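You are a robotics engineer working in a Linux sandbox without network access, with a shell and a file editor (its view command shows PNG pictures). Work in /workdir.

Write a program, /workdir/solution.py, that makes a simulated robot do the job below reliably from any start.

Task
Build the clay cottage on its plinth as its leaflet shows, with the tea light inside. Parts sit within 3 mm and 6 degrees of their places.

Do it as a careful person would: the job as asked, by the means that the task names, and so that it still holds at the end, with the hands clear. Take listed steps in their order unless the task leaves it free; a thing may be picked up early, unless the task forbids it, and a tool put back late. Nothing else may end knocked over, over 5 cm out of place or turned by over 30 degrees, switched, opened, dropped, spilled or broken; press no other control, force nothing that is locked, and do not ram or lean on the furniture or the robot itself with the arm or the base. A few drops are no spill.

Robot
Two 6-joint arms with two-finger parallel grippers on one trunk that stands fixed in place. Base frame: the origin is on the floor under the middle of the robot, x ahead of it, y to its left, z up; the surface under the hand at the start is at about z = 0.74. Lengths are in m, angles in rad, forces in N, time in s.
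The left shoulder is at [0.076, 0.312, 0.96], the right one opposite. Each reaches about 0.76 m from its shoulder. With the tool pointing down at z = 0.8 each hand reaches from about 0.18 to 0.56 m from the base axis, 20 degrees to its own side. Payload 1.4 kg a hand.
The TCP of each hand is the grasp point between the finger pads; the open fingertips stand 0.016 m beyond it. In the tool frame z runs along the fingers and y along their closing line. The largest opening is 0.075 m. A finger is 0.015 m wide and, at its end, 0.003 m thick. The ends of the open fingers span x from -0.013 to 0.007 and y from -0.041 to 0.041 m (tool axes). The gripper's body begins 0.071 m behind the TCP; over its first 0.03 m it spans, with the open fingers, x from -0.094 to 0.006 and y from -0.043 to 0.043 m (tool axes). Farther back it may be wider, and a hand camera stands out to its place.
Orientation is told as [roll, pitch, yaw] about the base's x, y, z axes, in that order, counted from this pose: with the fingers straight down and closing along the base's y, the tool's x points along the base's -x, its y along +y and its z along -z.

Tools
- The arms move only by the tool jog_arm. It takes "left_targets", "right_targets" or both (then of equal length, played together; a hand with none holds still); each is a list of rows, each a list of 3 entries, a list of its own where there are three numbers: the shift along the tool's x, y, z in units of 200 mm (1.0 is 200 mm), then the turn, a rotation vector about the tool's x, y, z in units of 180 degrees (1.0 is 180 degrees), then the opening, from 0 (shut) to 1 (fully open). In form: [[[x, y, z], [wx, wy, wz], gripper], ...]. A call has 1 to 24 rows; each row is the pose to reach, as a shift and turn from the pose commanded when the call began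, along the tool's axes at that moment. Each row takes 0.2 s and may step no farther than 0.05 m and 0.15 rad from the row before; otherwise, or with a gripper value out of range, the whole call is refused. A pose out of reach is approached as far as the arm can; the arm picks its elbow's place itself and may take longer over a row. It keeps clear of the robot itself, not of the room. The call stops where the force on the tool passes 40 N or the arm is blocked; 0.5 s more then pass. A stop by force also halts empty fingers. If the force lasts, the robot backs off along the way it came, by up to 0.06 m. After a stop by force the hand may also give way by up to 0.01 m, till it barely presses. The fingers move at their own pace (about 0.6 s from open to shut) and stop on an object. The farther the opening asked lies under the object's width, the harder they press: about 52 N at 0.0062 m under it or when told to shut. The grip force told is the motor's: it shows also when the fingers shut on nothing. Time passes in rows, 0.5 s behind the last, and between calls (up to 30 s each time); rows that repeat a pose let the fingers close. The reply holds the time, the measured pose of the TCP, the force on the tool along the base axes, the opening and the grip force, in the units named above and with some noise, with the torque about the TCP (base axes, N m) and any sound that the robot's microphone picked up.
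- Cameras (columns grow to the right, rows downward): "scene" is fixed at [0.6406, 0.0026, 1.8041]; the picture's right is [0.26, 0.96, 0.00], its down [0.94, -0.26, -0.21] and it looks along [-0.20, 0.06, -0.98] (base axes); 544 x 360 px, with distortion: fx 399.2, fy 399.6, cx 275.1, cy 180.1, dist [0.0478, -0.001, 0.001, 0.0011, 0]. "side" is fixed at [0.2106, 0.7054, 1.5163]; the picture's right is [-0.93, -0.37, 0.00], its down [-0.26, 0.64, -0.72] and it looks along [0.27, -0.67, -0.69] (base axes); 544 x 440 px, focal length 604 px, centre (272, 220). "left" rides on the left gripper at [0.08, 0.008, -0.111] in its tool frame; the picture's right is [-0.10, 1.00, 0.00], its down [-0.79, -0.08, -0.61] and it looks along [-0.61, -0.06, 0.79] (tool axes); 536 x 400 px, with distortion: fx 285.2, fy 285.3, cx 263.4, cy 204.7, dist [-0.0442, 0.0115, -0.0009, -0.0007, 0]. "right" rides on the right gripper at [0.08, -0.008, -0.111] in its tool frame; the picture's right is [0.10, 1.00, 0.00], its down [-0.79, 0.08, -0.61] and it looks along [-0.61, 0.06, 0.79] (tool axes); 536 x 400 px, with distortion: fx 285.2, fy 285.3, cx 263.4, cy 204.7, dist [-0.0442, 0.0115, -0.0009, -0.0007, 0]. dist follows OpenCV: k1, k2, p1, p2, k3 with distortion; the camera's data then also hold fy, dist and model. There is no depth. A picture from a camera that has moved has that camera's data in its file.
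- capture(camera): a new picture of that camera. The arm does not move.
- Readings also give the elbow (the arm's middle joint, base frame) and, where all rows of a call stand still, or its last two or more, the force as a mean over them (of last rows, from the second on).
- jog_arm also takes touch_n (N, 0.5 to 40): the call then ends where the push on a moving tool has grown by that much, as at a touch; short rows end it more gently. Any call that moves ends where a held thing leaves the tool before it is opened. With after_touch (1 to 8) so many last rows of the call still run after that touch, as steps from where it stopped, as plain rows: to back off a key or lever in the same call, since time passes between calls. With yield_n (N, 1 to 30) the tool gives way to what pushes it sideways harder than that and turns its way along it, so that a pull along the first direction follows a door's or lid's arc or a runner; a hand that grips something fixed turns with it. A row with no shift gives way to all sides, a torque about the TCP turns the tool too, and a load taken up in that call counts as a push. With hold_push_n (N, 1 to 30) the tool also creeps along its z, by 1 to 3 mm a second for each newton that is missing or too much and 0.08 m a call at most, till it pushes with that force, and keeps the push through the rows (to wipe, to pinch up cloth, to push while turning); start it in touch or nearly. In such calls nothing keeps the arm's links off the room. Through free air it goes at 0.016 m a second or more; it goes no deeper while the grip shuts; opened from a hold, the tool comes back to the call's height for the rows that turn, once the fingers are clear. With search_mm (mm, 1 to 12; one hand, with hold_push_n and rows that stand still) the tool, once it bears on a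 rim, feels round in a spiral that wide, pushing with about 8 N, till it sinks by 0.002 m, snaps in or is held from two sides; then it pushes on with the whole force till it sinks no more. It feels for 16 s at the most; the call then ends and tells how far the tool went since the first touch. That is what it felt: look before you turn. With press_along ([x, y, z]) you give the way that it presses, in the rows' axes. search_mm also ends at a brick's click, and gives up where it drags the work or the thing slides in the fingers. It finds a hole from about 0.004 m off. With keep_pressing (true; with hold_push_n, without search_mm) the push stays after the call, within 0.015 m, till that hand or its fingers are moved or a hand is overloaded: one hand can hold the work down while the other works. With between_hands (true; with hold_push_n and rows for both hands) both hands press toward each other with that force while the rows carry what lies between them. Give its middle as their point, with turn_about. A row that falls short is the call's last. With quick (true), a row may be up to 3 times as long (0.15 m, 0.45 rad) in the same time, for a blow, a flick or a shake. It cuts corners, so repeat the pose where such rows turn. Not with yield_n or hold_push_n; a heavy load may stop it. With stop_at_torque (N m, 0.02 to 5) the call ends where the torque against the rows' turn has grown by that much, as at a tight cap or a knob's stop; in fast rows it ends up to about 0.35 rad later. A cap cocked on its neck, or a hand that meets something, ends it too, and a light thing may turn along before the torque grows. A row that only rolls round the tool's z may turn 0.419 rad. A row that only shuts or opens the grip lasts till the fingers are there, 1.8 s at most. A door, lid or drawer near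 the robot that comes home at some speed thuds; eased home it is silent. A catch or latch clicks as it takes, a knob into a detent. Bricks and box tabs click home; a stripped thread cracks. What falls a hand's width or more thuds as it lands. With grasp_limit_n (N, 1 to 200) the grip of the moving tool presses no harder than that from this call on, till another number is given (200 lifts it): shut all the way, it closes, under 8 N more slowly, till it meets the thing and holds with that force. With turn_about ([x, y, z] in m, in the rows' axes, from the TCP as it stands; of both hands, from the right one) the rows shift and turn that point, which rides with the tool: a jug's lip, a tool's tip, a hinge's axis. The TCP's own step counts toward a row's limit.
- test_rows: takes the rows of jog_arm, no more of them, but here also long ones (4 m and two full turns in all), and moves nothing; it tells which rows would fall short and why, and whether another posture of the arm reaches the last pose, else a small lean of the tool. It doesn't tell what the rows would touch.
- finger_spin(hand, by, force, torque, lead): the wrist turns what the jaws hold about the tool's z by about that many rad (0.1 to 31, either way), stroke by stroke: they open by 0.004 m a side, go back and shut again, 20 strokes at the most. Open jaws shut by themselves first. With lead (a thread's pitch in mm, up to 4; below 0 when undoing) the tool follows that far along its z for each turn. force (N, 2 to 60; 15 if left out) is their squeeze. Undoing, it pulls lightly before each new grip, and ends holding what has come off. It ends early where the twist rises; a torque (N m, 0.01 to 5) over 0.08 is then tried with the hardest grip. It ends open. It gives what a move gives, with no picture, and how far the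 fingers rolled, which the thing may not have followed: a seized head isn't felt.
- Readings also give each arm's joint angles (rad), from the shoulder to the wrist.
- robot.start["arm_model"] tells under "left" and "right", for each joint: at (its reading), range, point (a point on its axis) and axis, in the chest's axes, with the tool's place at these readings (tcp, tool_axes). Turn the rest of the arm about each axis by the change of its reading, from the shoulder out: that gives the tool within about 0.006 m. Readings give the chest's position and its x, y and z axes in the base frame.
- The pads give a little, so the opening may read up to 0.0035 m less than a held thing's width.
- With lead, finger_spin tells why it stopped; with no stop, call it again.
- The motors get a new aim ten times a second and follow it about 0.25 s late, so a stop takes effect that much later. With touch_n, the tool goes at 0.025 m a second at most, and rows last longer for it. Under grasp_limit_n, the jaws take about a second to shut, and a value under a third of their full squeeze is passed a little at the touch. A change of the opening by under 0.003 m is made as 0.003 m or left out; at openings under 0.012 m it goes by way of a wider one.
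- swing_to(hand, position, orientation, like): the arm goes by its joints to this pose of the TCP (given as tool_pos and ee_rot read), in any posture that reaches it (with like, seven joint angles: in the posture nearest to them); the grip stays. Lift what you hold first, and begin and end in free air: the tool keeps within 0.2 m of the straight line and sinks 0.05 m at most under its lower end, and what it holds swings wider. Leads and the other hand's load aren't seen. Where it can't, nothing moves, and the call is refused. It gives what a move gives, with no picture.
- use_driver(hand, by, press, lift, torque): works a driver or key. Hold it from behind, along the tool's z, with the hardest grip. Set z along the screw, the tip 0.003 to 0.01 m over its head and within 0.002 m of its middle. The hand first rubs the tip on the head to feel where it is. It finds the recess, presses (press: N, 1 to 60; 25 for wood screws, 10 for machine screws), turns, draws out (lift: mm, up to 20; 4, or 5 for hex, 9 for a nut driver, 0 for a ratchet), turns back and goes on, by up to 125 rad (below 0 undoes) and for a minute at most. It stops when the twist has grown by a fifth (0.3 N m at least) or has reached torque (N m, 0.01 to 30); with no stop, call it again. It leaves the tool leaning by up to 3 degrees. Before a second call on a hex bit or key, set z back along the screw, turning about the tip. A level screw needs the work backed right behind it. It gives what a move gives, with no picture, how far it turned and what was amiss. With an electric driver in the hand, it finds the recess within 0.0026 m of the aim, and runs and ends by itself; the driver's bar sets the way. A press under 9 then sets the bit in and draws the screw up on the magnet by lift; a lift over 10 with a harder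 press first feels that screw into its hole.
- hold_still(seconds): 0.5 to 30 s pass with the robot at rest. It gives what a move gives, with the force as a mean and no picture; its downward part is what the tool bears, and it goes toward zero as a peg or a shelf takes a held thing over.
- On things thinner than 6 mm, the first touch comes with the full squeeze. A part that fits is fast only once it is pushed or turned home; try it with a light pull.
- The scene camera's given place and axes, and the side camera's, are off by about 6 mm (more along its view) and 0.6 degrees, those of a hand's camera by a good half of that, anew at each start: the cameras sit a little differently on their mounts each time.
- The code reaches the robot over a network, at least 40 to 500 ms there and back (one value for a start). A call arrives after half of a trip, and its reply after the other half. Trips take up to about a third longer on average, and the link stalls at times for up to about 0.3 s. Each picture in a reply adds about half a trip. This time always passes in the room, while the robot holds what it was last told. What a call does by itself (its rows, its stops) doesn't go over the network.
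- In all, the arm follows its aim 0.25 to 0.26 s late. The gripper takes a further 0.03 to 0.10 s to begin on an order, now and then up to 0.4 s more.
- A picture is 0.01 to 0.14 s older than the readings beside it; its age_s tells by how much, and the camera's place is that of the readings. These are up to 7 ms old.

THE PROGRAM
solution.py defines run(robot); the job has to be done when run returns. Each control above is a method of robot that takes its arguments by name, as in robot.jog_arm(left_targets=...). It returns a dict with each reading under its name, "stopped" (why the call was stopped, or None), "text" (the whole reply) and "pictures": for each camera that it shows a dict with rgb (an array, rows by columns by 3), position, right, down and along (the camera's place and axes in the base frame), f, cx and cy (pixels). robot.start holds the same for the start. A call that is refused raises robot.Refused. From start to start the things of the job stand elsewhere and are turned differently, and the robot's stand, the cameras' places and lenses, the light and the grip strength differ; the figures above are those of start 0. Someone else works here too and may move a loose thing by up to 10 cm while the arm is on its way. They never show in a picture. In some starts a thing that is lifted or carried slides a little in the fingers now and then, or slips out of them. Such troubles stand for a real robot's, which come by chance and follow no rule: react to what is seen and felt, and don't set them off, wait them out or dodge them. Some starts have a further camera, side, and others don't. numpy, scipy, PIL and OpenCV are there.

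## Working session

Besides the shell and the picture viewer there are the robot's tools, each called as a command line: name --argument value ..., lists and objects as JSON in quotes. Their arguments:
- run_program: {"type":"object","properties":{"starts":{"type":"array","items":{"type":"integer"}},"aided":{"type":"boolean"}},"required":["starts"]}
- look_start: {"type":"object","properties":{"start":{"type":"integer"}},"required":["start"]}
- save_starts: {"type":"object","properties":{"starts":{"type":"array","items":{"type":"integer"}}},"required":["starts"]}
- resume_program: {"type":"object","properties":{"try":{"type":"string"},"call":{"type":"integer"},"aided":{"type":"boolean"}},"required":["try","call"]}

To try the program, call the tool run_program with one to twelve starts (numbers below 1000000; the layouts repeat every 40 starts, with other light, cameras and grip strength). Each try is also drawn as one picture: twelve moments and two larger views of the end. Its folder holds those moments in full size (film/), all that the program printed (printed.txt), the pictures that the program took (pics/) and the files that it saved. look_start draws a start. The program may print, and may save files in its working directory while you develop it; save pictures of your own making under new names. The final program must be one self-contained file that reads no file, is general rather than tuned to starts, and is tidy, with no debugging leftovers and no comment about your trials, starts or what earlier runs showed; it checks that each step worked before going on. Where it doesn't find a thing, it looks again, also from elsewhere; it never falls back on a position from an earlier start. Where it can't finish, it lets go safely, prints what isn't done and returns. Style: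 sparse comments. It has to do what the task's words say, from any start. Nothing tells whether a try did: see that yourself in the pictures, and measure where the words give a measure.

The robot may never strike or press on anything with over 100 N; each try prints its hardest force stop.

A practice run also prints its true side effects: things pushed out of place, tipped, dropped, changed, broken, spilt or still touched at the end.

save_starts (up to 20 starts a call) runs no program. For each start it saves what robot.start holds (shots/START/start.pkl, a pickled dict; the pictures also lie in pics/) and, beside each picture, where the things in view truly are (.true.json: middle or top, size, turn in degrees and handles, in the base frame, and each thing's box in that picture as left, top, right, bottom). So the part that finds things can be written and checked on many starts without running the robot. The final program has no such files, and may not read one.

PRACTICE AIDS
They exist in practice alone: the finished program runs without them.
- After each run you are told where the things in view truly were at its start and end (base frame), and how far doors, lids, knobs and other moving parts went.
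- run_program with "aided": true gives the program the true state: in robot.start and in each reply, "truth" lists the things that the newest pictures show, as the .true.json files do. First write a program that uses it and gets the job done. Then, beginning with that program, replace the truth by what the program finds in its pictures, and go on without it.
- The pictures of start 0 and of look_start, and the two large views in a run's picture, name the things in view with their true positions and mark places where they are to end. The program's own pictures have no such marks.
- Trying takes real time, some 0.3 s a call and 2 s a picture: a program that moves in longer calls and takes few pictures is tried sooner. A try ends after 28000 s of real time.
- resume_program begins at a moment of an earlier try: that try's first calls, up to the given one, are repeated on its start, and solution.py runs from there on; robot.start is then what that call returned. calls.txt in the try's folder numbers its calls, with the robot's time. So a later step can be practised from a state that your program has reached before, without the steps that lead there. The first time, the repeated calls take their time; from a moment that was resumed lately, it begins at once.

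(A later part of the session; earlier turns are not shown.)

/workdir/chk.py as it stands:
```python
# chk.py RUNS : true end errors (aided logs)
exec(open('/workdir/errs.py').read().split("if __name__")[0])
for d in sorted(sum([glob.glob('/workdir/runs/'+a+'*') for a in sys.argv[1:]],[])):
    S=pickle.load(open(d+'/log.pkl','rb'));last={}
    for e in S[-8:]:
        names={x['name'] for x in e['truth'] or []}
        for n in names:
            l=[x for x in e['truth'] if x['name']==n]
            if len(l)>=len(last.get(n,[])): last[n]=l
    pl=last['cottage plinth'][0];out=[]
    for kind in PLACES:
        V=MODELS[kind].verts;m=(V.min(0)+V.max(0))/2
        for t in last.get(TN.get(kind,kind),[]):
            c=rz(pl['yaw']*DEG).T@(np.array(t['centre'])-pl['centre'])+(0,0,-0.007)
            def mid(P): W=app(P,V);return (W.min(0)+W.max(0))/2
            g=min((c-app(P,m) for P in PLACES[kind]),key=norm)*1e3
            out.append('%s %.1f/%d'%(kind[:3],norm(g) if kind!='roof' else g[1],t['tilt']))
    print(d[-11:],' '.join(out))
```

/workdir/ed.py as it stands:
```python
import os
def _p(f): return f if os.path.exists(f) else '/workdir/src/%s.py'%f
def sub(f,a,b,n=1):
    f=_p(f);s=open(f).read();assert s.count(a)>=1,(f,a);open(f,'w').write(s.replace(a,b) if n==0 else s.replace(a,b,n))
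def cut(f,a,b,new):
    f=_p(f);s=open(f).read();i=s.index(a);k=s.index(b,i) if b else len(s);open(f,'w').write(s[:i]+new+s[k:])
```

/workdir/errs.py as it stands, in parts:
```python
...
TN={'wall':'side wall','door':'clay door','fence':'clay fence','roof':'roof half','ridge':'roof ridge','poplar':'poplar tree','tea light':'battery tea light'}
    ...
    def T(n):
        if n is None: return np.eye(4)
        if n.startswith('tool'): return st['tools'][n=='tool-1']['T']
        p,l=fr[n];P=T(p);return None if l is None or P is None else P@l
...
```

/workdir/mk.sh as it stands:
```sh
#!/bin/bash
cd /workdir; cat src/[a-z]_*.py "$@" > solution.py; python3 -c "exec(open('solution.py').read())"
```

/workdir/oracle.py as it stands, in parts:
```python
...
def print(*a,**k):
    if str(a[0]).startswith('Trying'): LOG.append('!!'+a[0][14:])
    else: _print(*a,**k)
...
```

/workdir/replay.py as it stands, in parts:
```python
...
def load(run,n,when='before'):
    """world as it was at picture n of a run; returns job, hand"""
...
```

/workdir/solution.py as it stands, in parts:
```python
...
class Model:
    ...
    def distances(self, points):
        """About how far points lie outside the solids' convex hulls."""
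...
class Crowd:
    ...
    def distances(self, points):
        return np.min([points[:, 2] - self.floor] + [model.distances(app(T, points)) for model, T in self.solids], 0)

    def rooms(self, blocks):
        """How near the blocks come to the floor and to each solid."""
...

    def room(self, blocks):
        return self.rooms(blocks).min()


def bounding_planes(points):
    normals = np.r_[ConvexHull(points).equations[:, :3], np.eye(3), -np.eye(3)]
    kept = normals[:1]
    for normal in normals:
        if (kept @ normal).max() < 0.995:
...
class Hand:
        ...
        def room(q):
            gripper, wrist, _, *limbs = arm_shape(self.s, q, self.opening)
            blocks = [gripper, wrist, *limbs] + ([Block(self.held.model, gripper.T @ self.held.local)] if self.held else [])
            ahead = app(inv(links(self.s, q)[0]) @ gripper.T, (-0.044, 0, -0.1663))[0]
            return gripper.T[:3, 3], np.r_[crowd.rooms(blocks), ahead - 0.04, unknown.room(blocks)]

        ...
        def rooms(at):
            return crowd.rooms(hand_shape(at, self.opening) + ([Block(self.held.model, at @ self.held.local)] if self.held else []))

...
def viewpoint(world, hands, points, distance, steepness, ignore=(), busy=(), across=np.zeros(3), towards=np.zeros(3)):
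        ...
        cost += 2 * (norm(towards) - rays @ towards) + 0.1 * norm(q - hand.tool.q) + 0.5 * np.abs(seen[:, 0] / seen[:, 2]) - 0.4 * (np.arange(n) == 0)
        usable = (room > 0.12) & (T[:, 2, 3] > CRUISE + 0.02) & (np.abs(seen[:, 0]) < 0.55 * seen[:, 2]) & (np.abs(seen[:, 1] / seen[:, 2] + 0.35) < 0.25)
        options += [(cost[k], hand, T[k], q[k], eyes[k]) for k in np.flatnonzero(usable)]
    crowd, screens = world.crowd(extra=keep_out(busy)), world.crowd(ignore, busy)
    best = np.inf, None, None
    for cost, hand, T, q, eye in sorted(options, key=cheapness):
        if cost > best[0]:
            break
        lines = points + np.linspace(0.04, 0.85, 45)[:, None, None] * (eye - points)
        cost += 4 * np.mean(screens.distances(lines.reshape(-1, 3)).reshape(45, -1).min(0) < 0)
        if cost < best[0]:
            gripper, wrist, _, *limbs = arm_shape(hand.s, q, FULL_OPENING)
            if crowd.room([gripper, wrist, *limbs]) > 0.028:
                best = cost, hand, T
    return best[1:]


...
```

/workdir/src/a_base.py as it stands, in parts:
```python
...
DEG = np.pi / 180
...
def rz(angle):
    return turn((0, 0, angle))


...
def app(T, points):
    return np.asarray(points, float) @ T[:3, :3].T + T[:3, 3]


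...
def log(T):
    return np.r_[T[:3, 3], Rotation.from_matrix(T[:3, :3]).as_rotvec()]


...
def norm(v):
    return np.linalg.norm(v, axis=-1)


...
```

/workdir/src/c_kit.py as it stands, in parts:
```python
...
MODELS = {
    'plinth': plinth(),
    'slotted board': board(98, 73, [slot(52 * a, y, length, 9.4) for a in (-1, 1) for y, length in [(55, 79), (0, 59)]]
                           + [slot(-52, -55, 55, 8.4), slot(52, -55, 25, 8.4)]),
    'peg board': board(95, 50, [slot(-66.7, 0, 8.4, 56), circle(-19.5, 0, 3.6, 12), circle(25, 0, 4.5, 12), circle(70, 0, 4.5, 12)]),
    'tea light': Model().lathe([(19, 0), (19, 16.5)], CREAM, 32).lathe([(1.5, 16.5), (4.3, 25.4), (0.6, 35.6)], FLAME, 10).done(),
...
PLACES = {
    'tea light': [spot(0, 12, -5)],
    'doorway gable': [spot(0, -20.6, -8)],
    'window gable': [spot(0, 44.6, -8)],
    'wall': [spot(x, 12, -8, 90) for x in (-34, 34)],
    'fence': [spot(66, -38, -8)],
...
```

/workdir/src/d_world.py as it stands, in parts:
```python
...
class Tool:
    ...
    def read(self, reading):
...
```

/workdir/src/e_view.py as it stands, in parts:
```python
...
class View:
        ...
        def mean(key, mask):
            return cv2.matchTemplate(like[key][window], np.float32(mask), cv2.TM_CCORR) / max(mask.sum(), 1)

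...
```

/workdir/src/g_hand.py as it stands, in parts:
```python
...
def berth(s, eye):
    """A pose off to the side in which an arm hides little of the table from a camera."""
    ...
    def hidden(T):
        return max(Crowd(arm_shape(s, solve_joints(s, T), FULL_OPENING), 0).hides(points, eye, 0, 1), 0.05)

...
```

```bash
cd /workdir; for r in 038_ 039_ 040_ 041_; do python3 chk.py $r 2>&1 | cut -c1-210; done
```

```text
38_start163 tea 1.3/0 doo 1.1/0 win 1.1/0 wal 1.2/0 wal 1.1/0 fen 0.8/0 doo 1.0/0 roo 1.3/35 roo 0.7/35 rid 0.9/0 chi 1.5/0 pop 0.5/0 rou 1.0/0
38_start165 tea 1.3/0 doo 1.0/1 win 1.4/0 wal 1.4/0 wal 1.5/0 fen 1.0/0 doo 0.9/0 roo 0.7/35 roo 1.4/35 rid 2.5/0 chi 2.6/0 pop 1.6/0 rou 0.8/0
38_start167 tea 0.4/0 doo 0.5/0 win 1.0/0 wal 1.0/0 wal 1.2/0 fen 0.6/0 doo 1.2/0 roo -0.5/35 roo 0.4/35 rid 1.7/0 chi 3.1/0 pop 0.9/0 rou 0.9/0
38_start169 tea 0.9/0 doo 0.7/0 win 0.8/0 wal 0.9/0 wal 1.3/0 fen 0.6/0 doo 0.7/0 roo 0.7/35 roo 0.3/35 rid 2.1/0 chi 2.9/0 pop 0.9/0 rou 0.9/0
38_start173 tea 270.2/0 doo 238.8/0 win 205.7/0 wal 288.1/0 wal 193.9/0 fen 256.4/0 doo 211.9/0 roo -87.0/0 roo 252.7/0 rid 193.4/0 chi 238.9/0 pop 306.2/0 rou 256.5/0
38_start175 tea 1.1/0 doo 1.3/0 win 1.0/0 wal 1.4/0 wal 2.0/0 fen 1.9/0 doo 1.6/0 roo 0.5/35 roo -0.7/35 rid 1.4/0 chi 1.4/0 pop 0.9/0 rou 1.2/0
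38_start177 tea 1.3/0 doo 0.7/0 win 1.4/0 wal 0.7/0 wal 1.4/0 fen 0.7/0 doo 0.9/0 roo 1.5/35 roo 0.7/35 rid 2.3/0 chi 2.2/0 pop 0.7/0 rou 1.3/0
38_start179 tea 1.3/0 doo 1.4/0 win 1.4/1 wal 1.2/0 wal 0.7/0 fen 1.2/0 doo 1.8/0 roo 0.6/35 roo -1.3/35 rid 2.2/0 chi 1.2/0 pop 1.4/0 rou 0.9/0
38_start184 tea 0.4/0 doo 0.3/0 win 0.8/0 wal 0.8/0 wal 1.0/0 fen 0.2/0 doo 0.5/0 roo 1.4/35 roo 1.0/35 rid 1.1/0 chi 1.7/0 pop 0.5/0 rou 0.4/0
38_start192 tea 2.2/0 doo 1.7/1 win 2.0/0 wal 1.5/0 wal 1.1/0 fen 1.4/0 doo 0.9/0 roo 1.0/35 roo -0.0/35 rid 3.2/0 chi 3.6/0 pop 2.0/0 rou 2.2/0
38_start199 tea 0.6/0 doo 0.4/0 win 1.2/0 wal 0.9/0 wal 1.0/0 fen 0.7/0 doo 0.5/0 roo 0.4/35 roo 0.7/35 rid 1.7/0 chi 1.7/0 pop 0.8/0 rou 0.4/0
38_start308 tea 1.3/0 doo 1.0/0 win 0.4/0 wal 1.2/0 wal 1.4/0 fen 1.7/0 doo 1.7/0 roo 0.0/35 roo -0.7/35 rid 0.7/0 chi 0.6/0 pop 0.7/0 rou 1.0/0
39_start173 tea 0.4/0 doo 0.6/0 win 1.0/0 wal 0.8/0 wal 0.6/0 fen 0.6/0 doo 1.2/0 roo 1.3/35 roo -1.8/35 rid 1.7/0 chi 1.6/0 pop 0.5/0 rou 0.7/0
39_start321 tea 0.7/0 doo 1.3/0 win 0.3/0 wal 1.3/0 wal 1.4/0 fen 1.4/0 doo 1.1/0 roo -0.9/35 roo -0.1/35 rid 2.0/0 chi 1.3/0 pop 1.1/0 rou 1.5/0
39_start323 tea 0.2/0 doo 0.6/0 win 1.3/0 wal 1.0/0 wal 1.2/0 fen 0.3/0 doo 0.9/0 roo 1.0/35 roo 1.5/35 rid 1.9/0 chi 2.2/0 pop 1.7/0 rou 0.9/0
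39_start327 tea 1.1/0 doo 1.6/0 win 0.9/0 wal 1.8/0 wal 1.5/0 fen 0.3/0 doo 0.6/0 roo -0.1/35 roo -0.8/35 rid 1.7/0 chi 2.3/0 pop 0.6/0 rou 1.4/0
39_start330 tea 0.6/0 doo 0.4/0 win 1.3/1 wal 0.6/0 wal 1.6/0 fen 0.3/0 doo 0.7/0 roo 0.6/35 roo -0.3/35 rid 0.7/0 chi 0.6/0 pop 1.4/0 rou 0.7/0
39_start337 tea 0.9/0 doo 1.6/0 win 1.4/2 wal 1.6/0 wal 1.4/0 fen 0.5/0 doo 1.0/0 roo 0.9/35 roo 1.5/35 rid 2.2/0 chi 2.1/0 pop 1.1/0 rou 1.3/0
39_start342 tea 1.4/0 doo 1.0/0 win 1.3/0 wal 1.6/0 wal 1.0/0 fen 0.7/0 doo 1.4/0 roo 1.7/35 roo 1.6/35 rid 2.1/0 chi 3.1/0 pop 1.4/0 rou 1.0/0
39_start345 tea 0.6/0 doo 0.4/0 win 1.2/0 wal 0.5/0 wal 1.2/0 fen 0.7/0 doo 0.7/0 roo 1.4/35 roo 1.3/35 rid 1.5/0 chi 2.5/0 pop 0.5/0 rou 0.5/0
39_start348 tea 1.1/0 doo 0.4/0 win 1.1/0 wal 1.1/0 wal 0.9/0 fen 0.1/0 doo 0.8/0 roo 0.4/35 roo 0.3/35 rid 0.5/0 chi 1.3/0 pop 0.8/0 rou 0.8/0
39_start352 tea 1.2/0 doo 0.8/0 win 1.8/0 wal 1.4/0 wal 1.4/0 fen 1.4/0 doo 1.2/0 roo 0.5/35 roo 1.5/35 rid 2.5/0 chi 2.4/0 pop 1.6/0 rou 1.5/0
39_start356 tea 0.7/0 doo 0.3/0 win 0.4/0 wal 0.8/0 wal 0.7/0 fen 1.2/0 doo 0.6/0 roo 0.1/35 roo 2.1/35 rid 1.7/0 chi 1.6/0 pop 1.0/0 rou 0.8/0
39_start359 tea 1.1/0 doo 0.4/0 win 0.4/0 wal 0.6/0 wal 0.7/0 fen 0.4/0 doo 0.8/0 roo -0.3/35 roo -1.4/35 rid 0.4/0 chi 0.2/0 pop 1.8/0 rou 0.3/0
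40_start360 tea 1.9/0 doo 2.7/2 win 1.3/0 wal 2.1/0 wal 2.1/0 fen 1.2/0 doo 1.7/0 roo -0.5/35 roo 2.7/35 rid 1.5/0 chi 2.4/0 pop 1.6/0 rou 1.6/0
40_start362 tea 0.4/0 doo 0.3/0 win 0.8/0 wal 0.8/0 wal 0.8/0 fen 0.2/0 doo 0.5/0 roo 0.2/35 roo 0.0/35 rid 1.2/0 chi 1.1/0 pop 0.5/0 rou 0.7/0
40_start364 tea 0.3/0 doo 0.5/0 win 1.1/0 wal 1.5/0 wal 1.3/0 fen 1.0/0 doo 0.7/0 roo 0.1/35 roo 2.2/35 rid 1.0/0 chi 1.2/0 pop 0.5/0 rou 0.5/0
40_start365 tea 1.3/0 doo 0.8/0 win 1.6/0 wal 1.1/0 wal 1.2/0 fen 0.8/0 doo 0.8/0 roo 1.9/35 roo 0.7/35 rid 2.3/0 chi 2.3/0 pop 2.0/0 rou 1.4/0
40_start367 tea 0.4/0 doo 1.2/0 win 1.0/0 wal 1.2/0 wal 1.2/0 fen 1.6/0 doo 1.2/0 roo 0.3/35 roo 0.4/35 rid 0.5/0 chi 0.4/0 pop 0.6/0 rou 1.9/0
40_start368 tea 0.8/0 doo 1.5/1 win 0.7/0 wal 0.9/0 wal 1.2/0 fen 0.8/0 doo 0.9/0 roo -2.0/35 roo 1.2/35 rid 0.8/0 chi 0.8/0 pop 0.2/0 rou 0.8/0
40_start371 tea 1.5/0 doo 0.4/0 win 0.6/0 wal 1.6/0 wal 0.9/0 fen 0.6/0 doo 0.8/0 roo 0.7/35 roo 2.1/35 rid 1.7/0 chi 1.7/0 pop 1.6/0 rou 0.6/0
40_start374 tea 1.0/0 doo 1.4/0 win 1.2/0 wal 1.2/0 wal 1.2/0 fen 1.5/0 doo 0.8/0 roo -0.3/35 roo 0.4/35 rid 1.8/0 chi 1.0/0 pop 1.5/0 rou 1.3/0
40_start378 tea 0.4/0 doo 0.6/0 win 1.0/0 wal 0.8/0 wal 1.4/0 fen 0.5/0 doo 1.1/0 roo 1.3/35 roo 1.0/35 rid 1.0/0 chi 1.0/0 pop 0.7/0 rou 0.5/0
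40_start382 tea 1.4/0 doo 0.9/0 win 1.2/0 wal 1.6/0 wal 1.3/0 fen 1.6/0 doo 1.9/0 roo -0.3/35 roo 0.6/35 rid 2.3/0 chi 2.2/0 pop 1.1/0 rou 1.0/0
40_start392 tea 1.1/0 doo 1.3/0 win 1.0/0 wal 1.0/0 wal 1.3/0 fen 0.9/0 doo 1.1/0 roo -1.6/35 roo 369.2/0 rid 190.8/0 chi 238.4/0 pop 347.2/0 rou 233.6/0
40_start399 tea 0.8/0 doo 0.4/0 win 1.1/0 wal 1.1/0 wal 0.8/0 fen 1.5/0 doo 0.8/0 roo 0.4/35 roo 0.7/35 rid 1.9/0 chi 1.9/0 pop 0.8/0 rou 1.7/0
41_start400 tea 1.7/0 doo 1.0/0 win 1.5/0 wal 1.7/0 wal 1.8/0 fen 1.3/0 doo 0.8/0 roo -0.0/35 roo -0.7/35 rid 1.2/0 chi 1.1/0 pop 1.7/0 rou 1.2/0
41_start406 tea 0.9/0 doo 1.7/0 win 1.2/0 wal 2.0/0 wal 1.0/0 fen 0.6/0 doo 1.9/0 roo 1.0/35 roo 0.9/35 rid 2.1/0 chi 2.1/0 pop 1.2/0 rou 1.2/0
41_start409 tea 0.7/0 doo 0.9/0 win 1.2/0 wal 0.7/0 wal 0.8/0 fen 0.6/0 doo 0.5/0 roo -1.0/35 roo -0.2/35 rid 1.5/0 chi 1.5/0 pop 0.9/0 rou 0.7/0
41_start412 tea 0.4/0 doo 1.0/0 win 1.1/0 wal 0.9/0 wal 1.2/0 fen 1.3/0 doo 0.8/0 roo 1.8/35 roo 0.6/35 rid 1.4/0 chi 1.3/0 pop 0.6/0 rou 0.9/0
41_start415 tea 1.6/0 doo 1.5/0 win 1.0/0 wal 2.0/0 wal 1.4/0 fen 1.3/0 doo 1.6/0 roo 0.5/35 roo 1.1/35 rid 2.4/0 chi 2.4/0 pop 0.9/0 rou 1.2/0
41_start416 tea 1.0/0 doo 1.3/0 win 0.8/0 wal 0.5/0 wal 1.2/0 fen 0.8/0 doo 0.7/0 roo -0.4/35 roo 0.7/35 rid 1.6/0 chi 1.5/0 pop 1.1/0 rou 0.9/0
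41_start419 tea 0.6/0 doo 1.5/0 win 1.8/0 wal 1.4/0 wal 1.2/0 fen 1.2/0 doo 0.6/0 roo 0.4/35 roo -0.5/35 rid 1.0/0 chi 0.6/0 pop 1.2/0 rou 1.4/0
41_start420 tea 1.8/0 doo 1.3/0 win 1.1/0 wal 1.0/0 wal 1.8/0 fen 1.0/0 doo 0.6/0 roo -0.1/35 roo 0.2/35 rid 1.7/0 chi 1.7/0 pop 0.8/0 rou 1.1/0
41_start421 tea 1.1/0 doo 0.5/0 win 0.5/0 wal 1.4/0 wal 1.0/0 fen 0.3/0 doo 1.4/0 roo -1.4/35 roo -0.7/35 rid 0.9/0 chi 1.8/0 pop 1.2/0 rou 1.2/0
41_start432 tea 0.2/0 doo 1.1/0 win 1.4/0 wal 0.5/0 wal 0.5/0 fen 1.4/0 doo 0.9/0 roo 2.0/35 roo 0.0/35 rid 1.1/0 chi 1.0/0 pop 0.0/0 rou 1.4/0
41_start439 tea 1.0/0 doo 1.0/0 win 1.4/0 wal 0.7/0 wal 2.2/0 fen 0.8/0 doo 1.0/0 roo -1.9/35 roo -1.3/35 rid 1.1/0 chi 1.0/0 pop 0.3/0 rou 1.7/0
41_start472 tea 1.0/0 doo 1.1/0 win 0.4/0 wal 1.5/0 wal 1.5/0 fen 1.4/0 doo 1.7/0 roo 1.0/35 roo 1.0/35 rid 1.5/0 chi 1.0/0 pop 0.0/0 rou 1.4/0
```

```bash
cd /workdir; cat > chk2.py <<'E'
exec(open('/workdir/errs.py').read().split("if __name__")[0])
acc={}
for d in sorted(sum([glob.glob('/workdir/runs/'+a+'*') for a in sys.argv[1:]],[])):
    S=pickle.load(open(d+'/log.pkl','rb'));last={}
    for e in S[-8:]:
        names={x['name'] for x in e['truth'] or []}
        for n in names:
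            l=[x for x in e['truth'] if x['name']==n]
            if len(l)>=len(last.get(n,[])): last[n]=l
    pl=last['cottage plinth'][0];out=[]
    for kind in ('tea light','doorway gable','window gable','roof','ridge','chimney'):
        V=MODELS[kind].verts;m=(V.min(0)+V.max(0))/2
        for t in last.get(TN.get(kind,kind),[]):
            c=rz(pl['yaw']*DEG).T@(np.array(t['centre'])-pl['centre'])+(0,0,-0.007)
            g=min((c-app(P,m) for P in PLACES[kind]),key=norm)*1e3
            if norm(g)<30:
                out.append('%s %4.1f %4.1f %4.1f|'%(kind[:3],*g)); acc.setdefault(kind,[]).append(g)
    print(d[-11:],' '.join(out))
for k,v in acc.items(): print(k,np.round(np.mean(v,0),2),np.round(np.std(v,0),2))
E
python3 chk2.py 040_ 041_; sed -n 1,135p src/c_kit.py | grep -n -i -A12 "PLACES\b" | head -40
```

```text
40_start360 tea  1.9  0.1  0.2| doo  1.8 -2.0  0.0| win  1.3 -0.0  0.0| roo  2.5 -0.5 -1.3| roo  0.6  2.7 -1.3| rid  0.5 -1.4 -0.4| chi  1.9 -1.4  0.2|
40_start362 tea  0.2 -0.3  0.2| doo  0.3  0.0  0.0| win  0.4  0.7  0.0| roo  1.3  0.2 -1.3| roo -1.4  0.0 -1.3| rid  0.6  1.0 -0.4| chi  1.1  0.2  0.2|
40_start364 tea  0.1  0.2  0.2| doo  0.5  0.2  0.0| win -0.1  1.1  0.0| roo -0.7  0.1 -1.3| roo  1.3  2.2 -1.3| rid -0.9  0.3 -0.4| chi -1.0 -0.6  0.2|
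40_start365 tea  1.2 -0.4  0.2| doo  0.8 -0.0  0.0| win  1.5  0.6  0.0| roo  1.9  1.9 -1.3| roo -0.6  0.7 -1.3| rid  1.4 -1.8 -0.4| chi  1.4 -1.8  0.2|
40_start367 tea -0.2  0.2  0.2| doo  1.0  0.6  0.0| win  0.5  0.9  0.0| roo -0.2  0.3 -1.3| roo  1.2  0.4 -1.3| rid -0.2  0.2 -0.4| chi -0.2  0.2  0.2|
40_start368 tea  0.7  0.1  0.2| doo  0.3 -1.5  0.0| win  0.3  0.7  0.0| roo  1.1 -2.0 -1.3| roo -0.5  1.2 -1.3| rid  0.7  0.1 -0.4| chi  0.7  0.1  0.2|
40_start371 tea  0.3  1.4  0.2| doo  0.4  0.0  0.0| win  0.2  0.6  0.0| roo -0.9  0.7 -1.3| roo  1.5  2.1 -1.3| rid  1.6 -0.4 -0.4| chi  1.6 -0.4  0.2|
40_start374 tea  1.0  0.0  0.2| doo  1.4  0.4  0.0| win  1.0  0.6  0.0| roo  0.2 -0.3 -1.3| roo  1.7  0.4 -1.3| rid  1.4  0.9 -0.4| chi  1.0  0.0  0.2|
40_start378 tea -0.2 -0.3  0.2| doo  0.1 -0.6  0.0| win -0.2  0.9  0.0| roo  1.0  1.3 -1.3| roo -0.4  1.0 -1.3| rid  0.7 -0.6 -0.4| chi  0.7 -0.6  0.2|
40_start382 tea  1.0 -0.9  0.2| doo  0.8 -0.4  0.0| win  1.1 -0.3  0.0| roo -0.2 -0.3 -1.3| roo  2.1  0.6 -1.3| rid  1.9  1.2 -0.4| chi  1.9  1.2  0.2|
40_start392 tea  1.0 -0.0  0.2| doo  1.2 -0.6  0.0| win  0.8 -0.5  0.0| roo -0.2 -1.6 -1.3|
40_start399 tea  0.7  0.1  0.2| doo  0.3  0.4  0.0| win  0.8  0.7  0.0| roo -0.7  0.4 -1.3| roo  1.8  0.7 -1.3| rid  1.3  1.4 -0.4| chi  1.3  1.4  0.2|
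41_start400 tea  1.6  0.4  0.2| doo  0.5 -0.8  0.0| win  1.5  0.0  0.0| roo  1.9 -0.0 -1.3| roo  0.2 -0.7 -1.3| rid  1.0 -0.4 -0.4| chi  1.0 -0.4  0.2|
41_start406 tea  0.8 -0.0  0.2| doo  1.6  0.4  0.0| win  1.1  0.4  0.0| roo  2.1  1.0 -1.3| roo -0.3  0.9 -1.3| rid  1.9  0.9 -0.4| chi  1.9  0.9  0.2|
41_start409 tea  0.6 -0.4  0.2| doo  0.1 -0.9  0.0| win  0.6  1.0  0.0| roo -1.0 -1.0 -1.3| roo  1.3 -0.2 -1.3| rid  1.0  1.0 -0.4| chi  1.5  0.1  0.2|
41_start412 tea  0.3  0.1  0.2| doo  1.0  0.4  0.0| win  0.2  1.1  0.0| roo -0.3  1.8 -1.3| roo  1.0  0.6 -1.3| rid  1.2  0.5 -0.4| chi  1.2  0.5  0.2|
41_start415 tea  1.4  0.6  0.2| doo  1.5  0.1  0.0| win  1.0  0.2  0.0| roo -0.2  0.5 -1.3| roo  2.2  1.1 -1.3| rid  1.9  1.5 -0.4| chi  1.9  1.5  0.2|
41_start416 tea  0.8  0.6  0.2| doo  1.2 -0.4  0.0| win  0.5 -0.6  0.0| roo  1.5 -0.4 -1.3| roo -0.3  0.7 -1.3| rid  1.3 -0.7 -0.4| chi  1.3 -0.7  0.2|
41_start419 tea  0.4  0.4  0.2| doo  1.4 -0.6  0.0| win  1.6  0.7  0.0| roo  2.1  0.4 -1.3| roo -0.0 -0.5 -1.3| rid  0.6 -0.6 -0.4| chi  0.4  0.4  0.2|
41_start420 tea  1.2 -1.3  0.2| doo  1.3 -0.5  0.0| win  1.1  0.1  0.0| roo  1.5 -0.1 -1.3| roo  0.0  0.2 -1.3| rid  1.6 -0.4 -0.4| chi  1.6 -0.4  0.2|
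41_start421 tea  1.0 -0.4  0.2| doo  0.2 -0.4  0.0| win  0.4  0.1  0.0| roo  1.7 -1.4 -1.3| roo -0.2 -0.7 -1.3| rid  0.1 -0.8 -0.4| chi  0.5 -1.7  0.2|
41_start432 tea  0.0  0.0  0.2| doo  1.0 -0.4  0.0| win  0.0  1.4  0.0| roo -0.3  2.0 -1.3| roo  1.3  0.0 -1.3| rid  1.0  0.0 -0.4| chi  1.0  0.0  0.2|
41_start439 tea  0.8 -0.6  0.2| doo  0.1 -1.0  0.0| win  1.4 -0.2  0.0| roo -0.9 -1.9 -1.3| roo  1.4 -1.3 -1.3| rid  0.8 -0.6 -0.4| chi  0.8 -0.6  0.2|
41_start472 tea  0.0  1.0  0.2| doo  1.0 -0.4  0.0| win  0.0  0.4  0.0| roo -0.3  1.0 -1.3| roo  1.3  1.0 -1.3| rid  1.0 -1.0 -0.4| chi  0.0 -1.0  0.2|
tea light [0.7 0.  0.2] [0.6 0.6 0. ]
doorway gable [ 0.8 -0.3  0. ] [0.5 0.6 0. ]
window gable [0.7 0.4 0. ] [0.6 0.5 0. ]
roof [ 0.6  0.3 -1.3] [1.1 1.1 0. ]
ridge [ 1.   0.  -0.4] [0.7 0.9 0. ]
chimney [ 1.  -0.1  0.2] [0.7 0.9 0. ]
114:# The leaflet's steps, with each part's possible places on the plinth.
115-SLOPE = spot(0, 0, 78) @ pose(R=ry(35 * DEG)) @ spot(29.8, 0, -1)
116-ON_RIDGE = spot(0, 0, 13)
117:PLACES = {
118-    'tea light': [spot(0, 12, -5)],
119-    'doorway gable': [spot(0, -20.6, -8)],
120-    'window gable': [spot(0, 44.6, -8)],
121-    'wall': [spot(x, 12, -8, 90) for x in (-34, 34)],
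122-    'fence': [spot(66, -38, -8)],
123-    'door': [spot(-16.5, -39.5, -8, 90)],
124-    'roof': [spot(0, 12, 0, yaw) @ SLOPE for yaw in (0, 180)],
125-    'ridge': [spot(0, 12, 71.8)],
126-    'chimney': [spot(0, 12, 71.8) @ ON_RIDGE],
127-    'poplar': [spot(-80, 34, -8)],
128-    'round tree': [spot(80, 27, -8)],
129-}
```

```bash
cd /workdir; cat > t.py <<'E'
from ed import *
sub('b_geo',"""    def room(self, blocks):
        return self.rooms(blocks).min()
""",'''    def room(self, blocks):
        return self.rooms(blocks).min()

    def hides(self, points, eye):
        """The share of the points that can't be seen from there."""
        lines = points + np.linspace(0.04, 0.85, 45)[:, None, None] * (eye - points)
        return np.mean(self.distances(lines.reshape(-1, 3)).reshape(45, -1).min(0) < 0)
''')
sub('g_hand',".hides(points, eye, 0, 1)",".hides(points, eye)")
sub('h_plan',"""        lines = points + np.linspace(0.04, 0.85, 45)[:, None, None] * (eye - points)
        cost += 4 * np.mean(screens.distances(lines.reshape(-1, 3)).reshape(45, -1).min(0) < 0)
""","""        cost += 4 * screens.hides(points, eye)
""")
E
python3 t.py; ./mk.sh; python3 - <<'E'
import json,glob,numpy as np,collections,time
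from solution import *
c=collections.Counter();t=time.time()
for f in glob.glob('shots/*/pics/000_scene.json'):
    e=np.array(json.load(open(f))['position'])
    k=tuple(round(float(berth(s,e)[0,3]),2) for s in (1,-1)); c[k]+=1
    if k!=(0.23,0.23): print(f,k)
print(c,time.time()-t)
E
```

```text
shots/1024/pics/000_scene.json (0.15, 0.23)
Counter({(0.23, 0.23): 199, (0.15, 0.23): 1}) 1.0446932315826416
```

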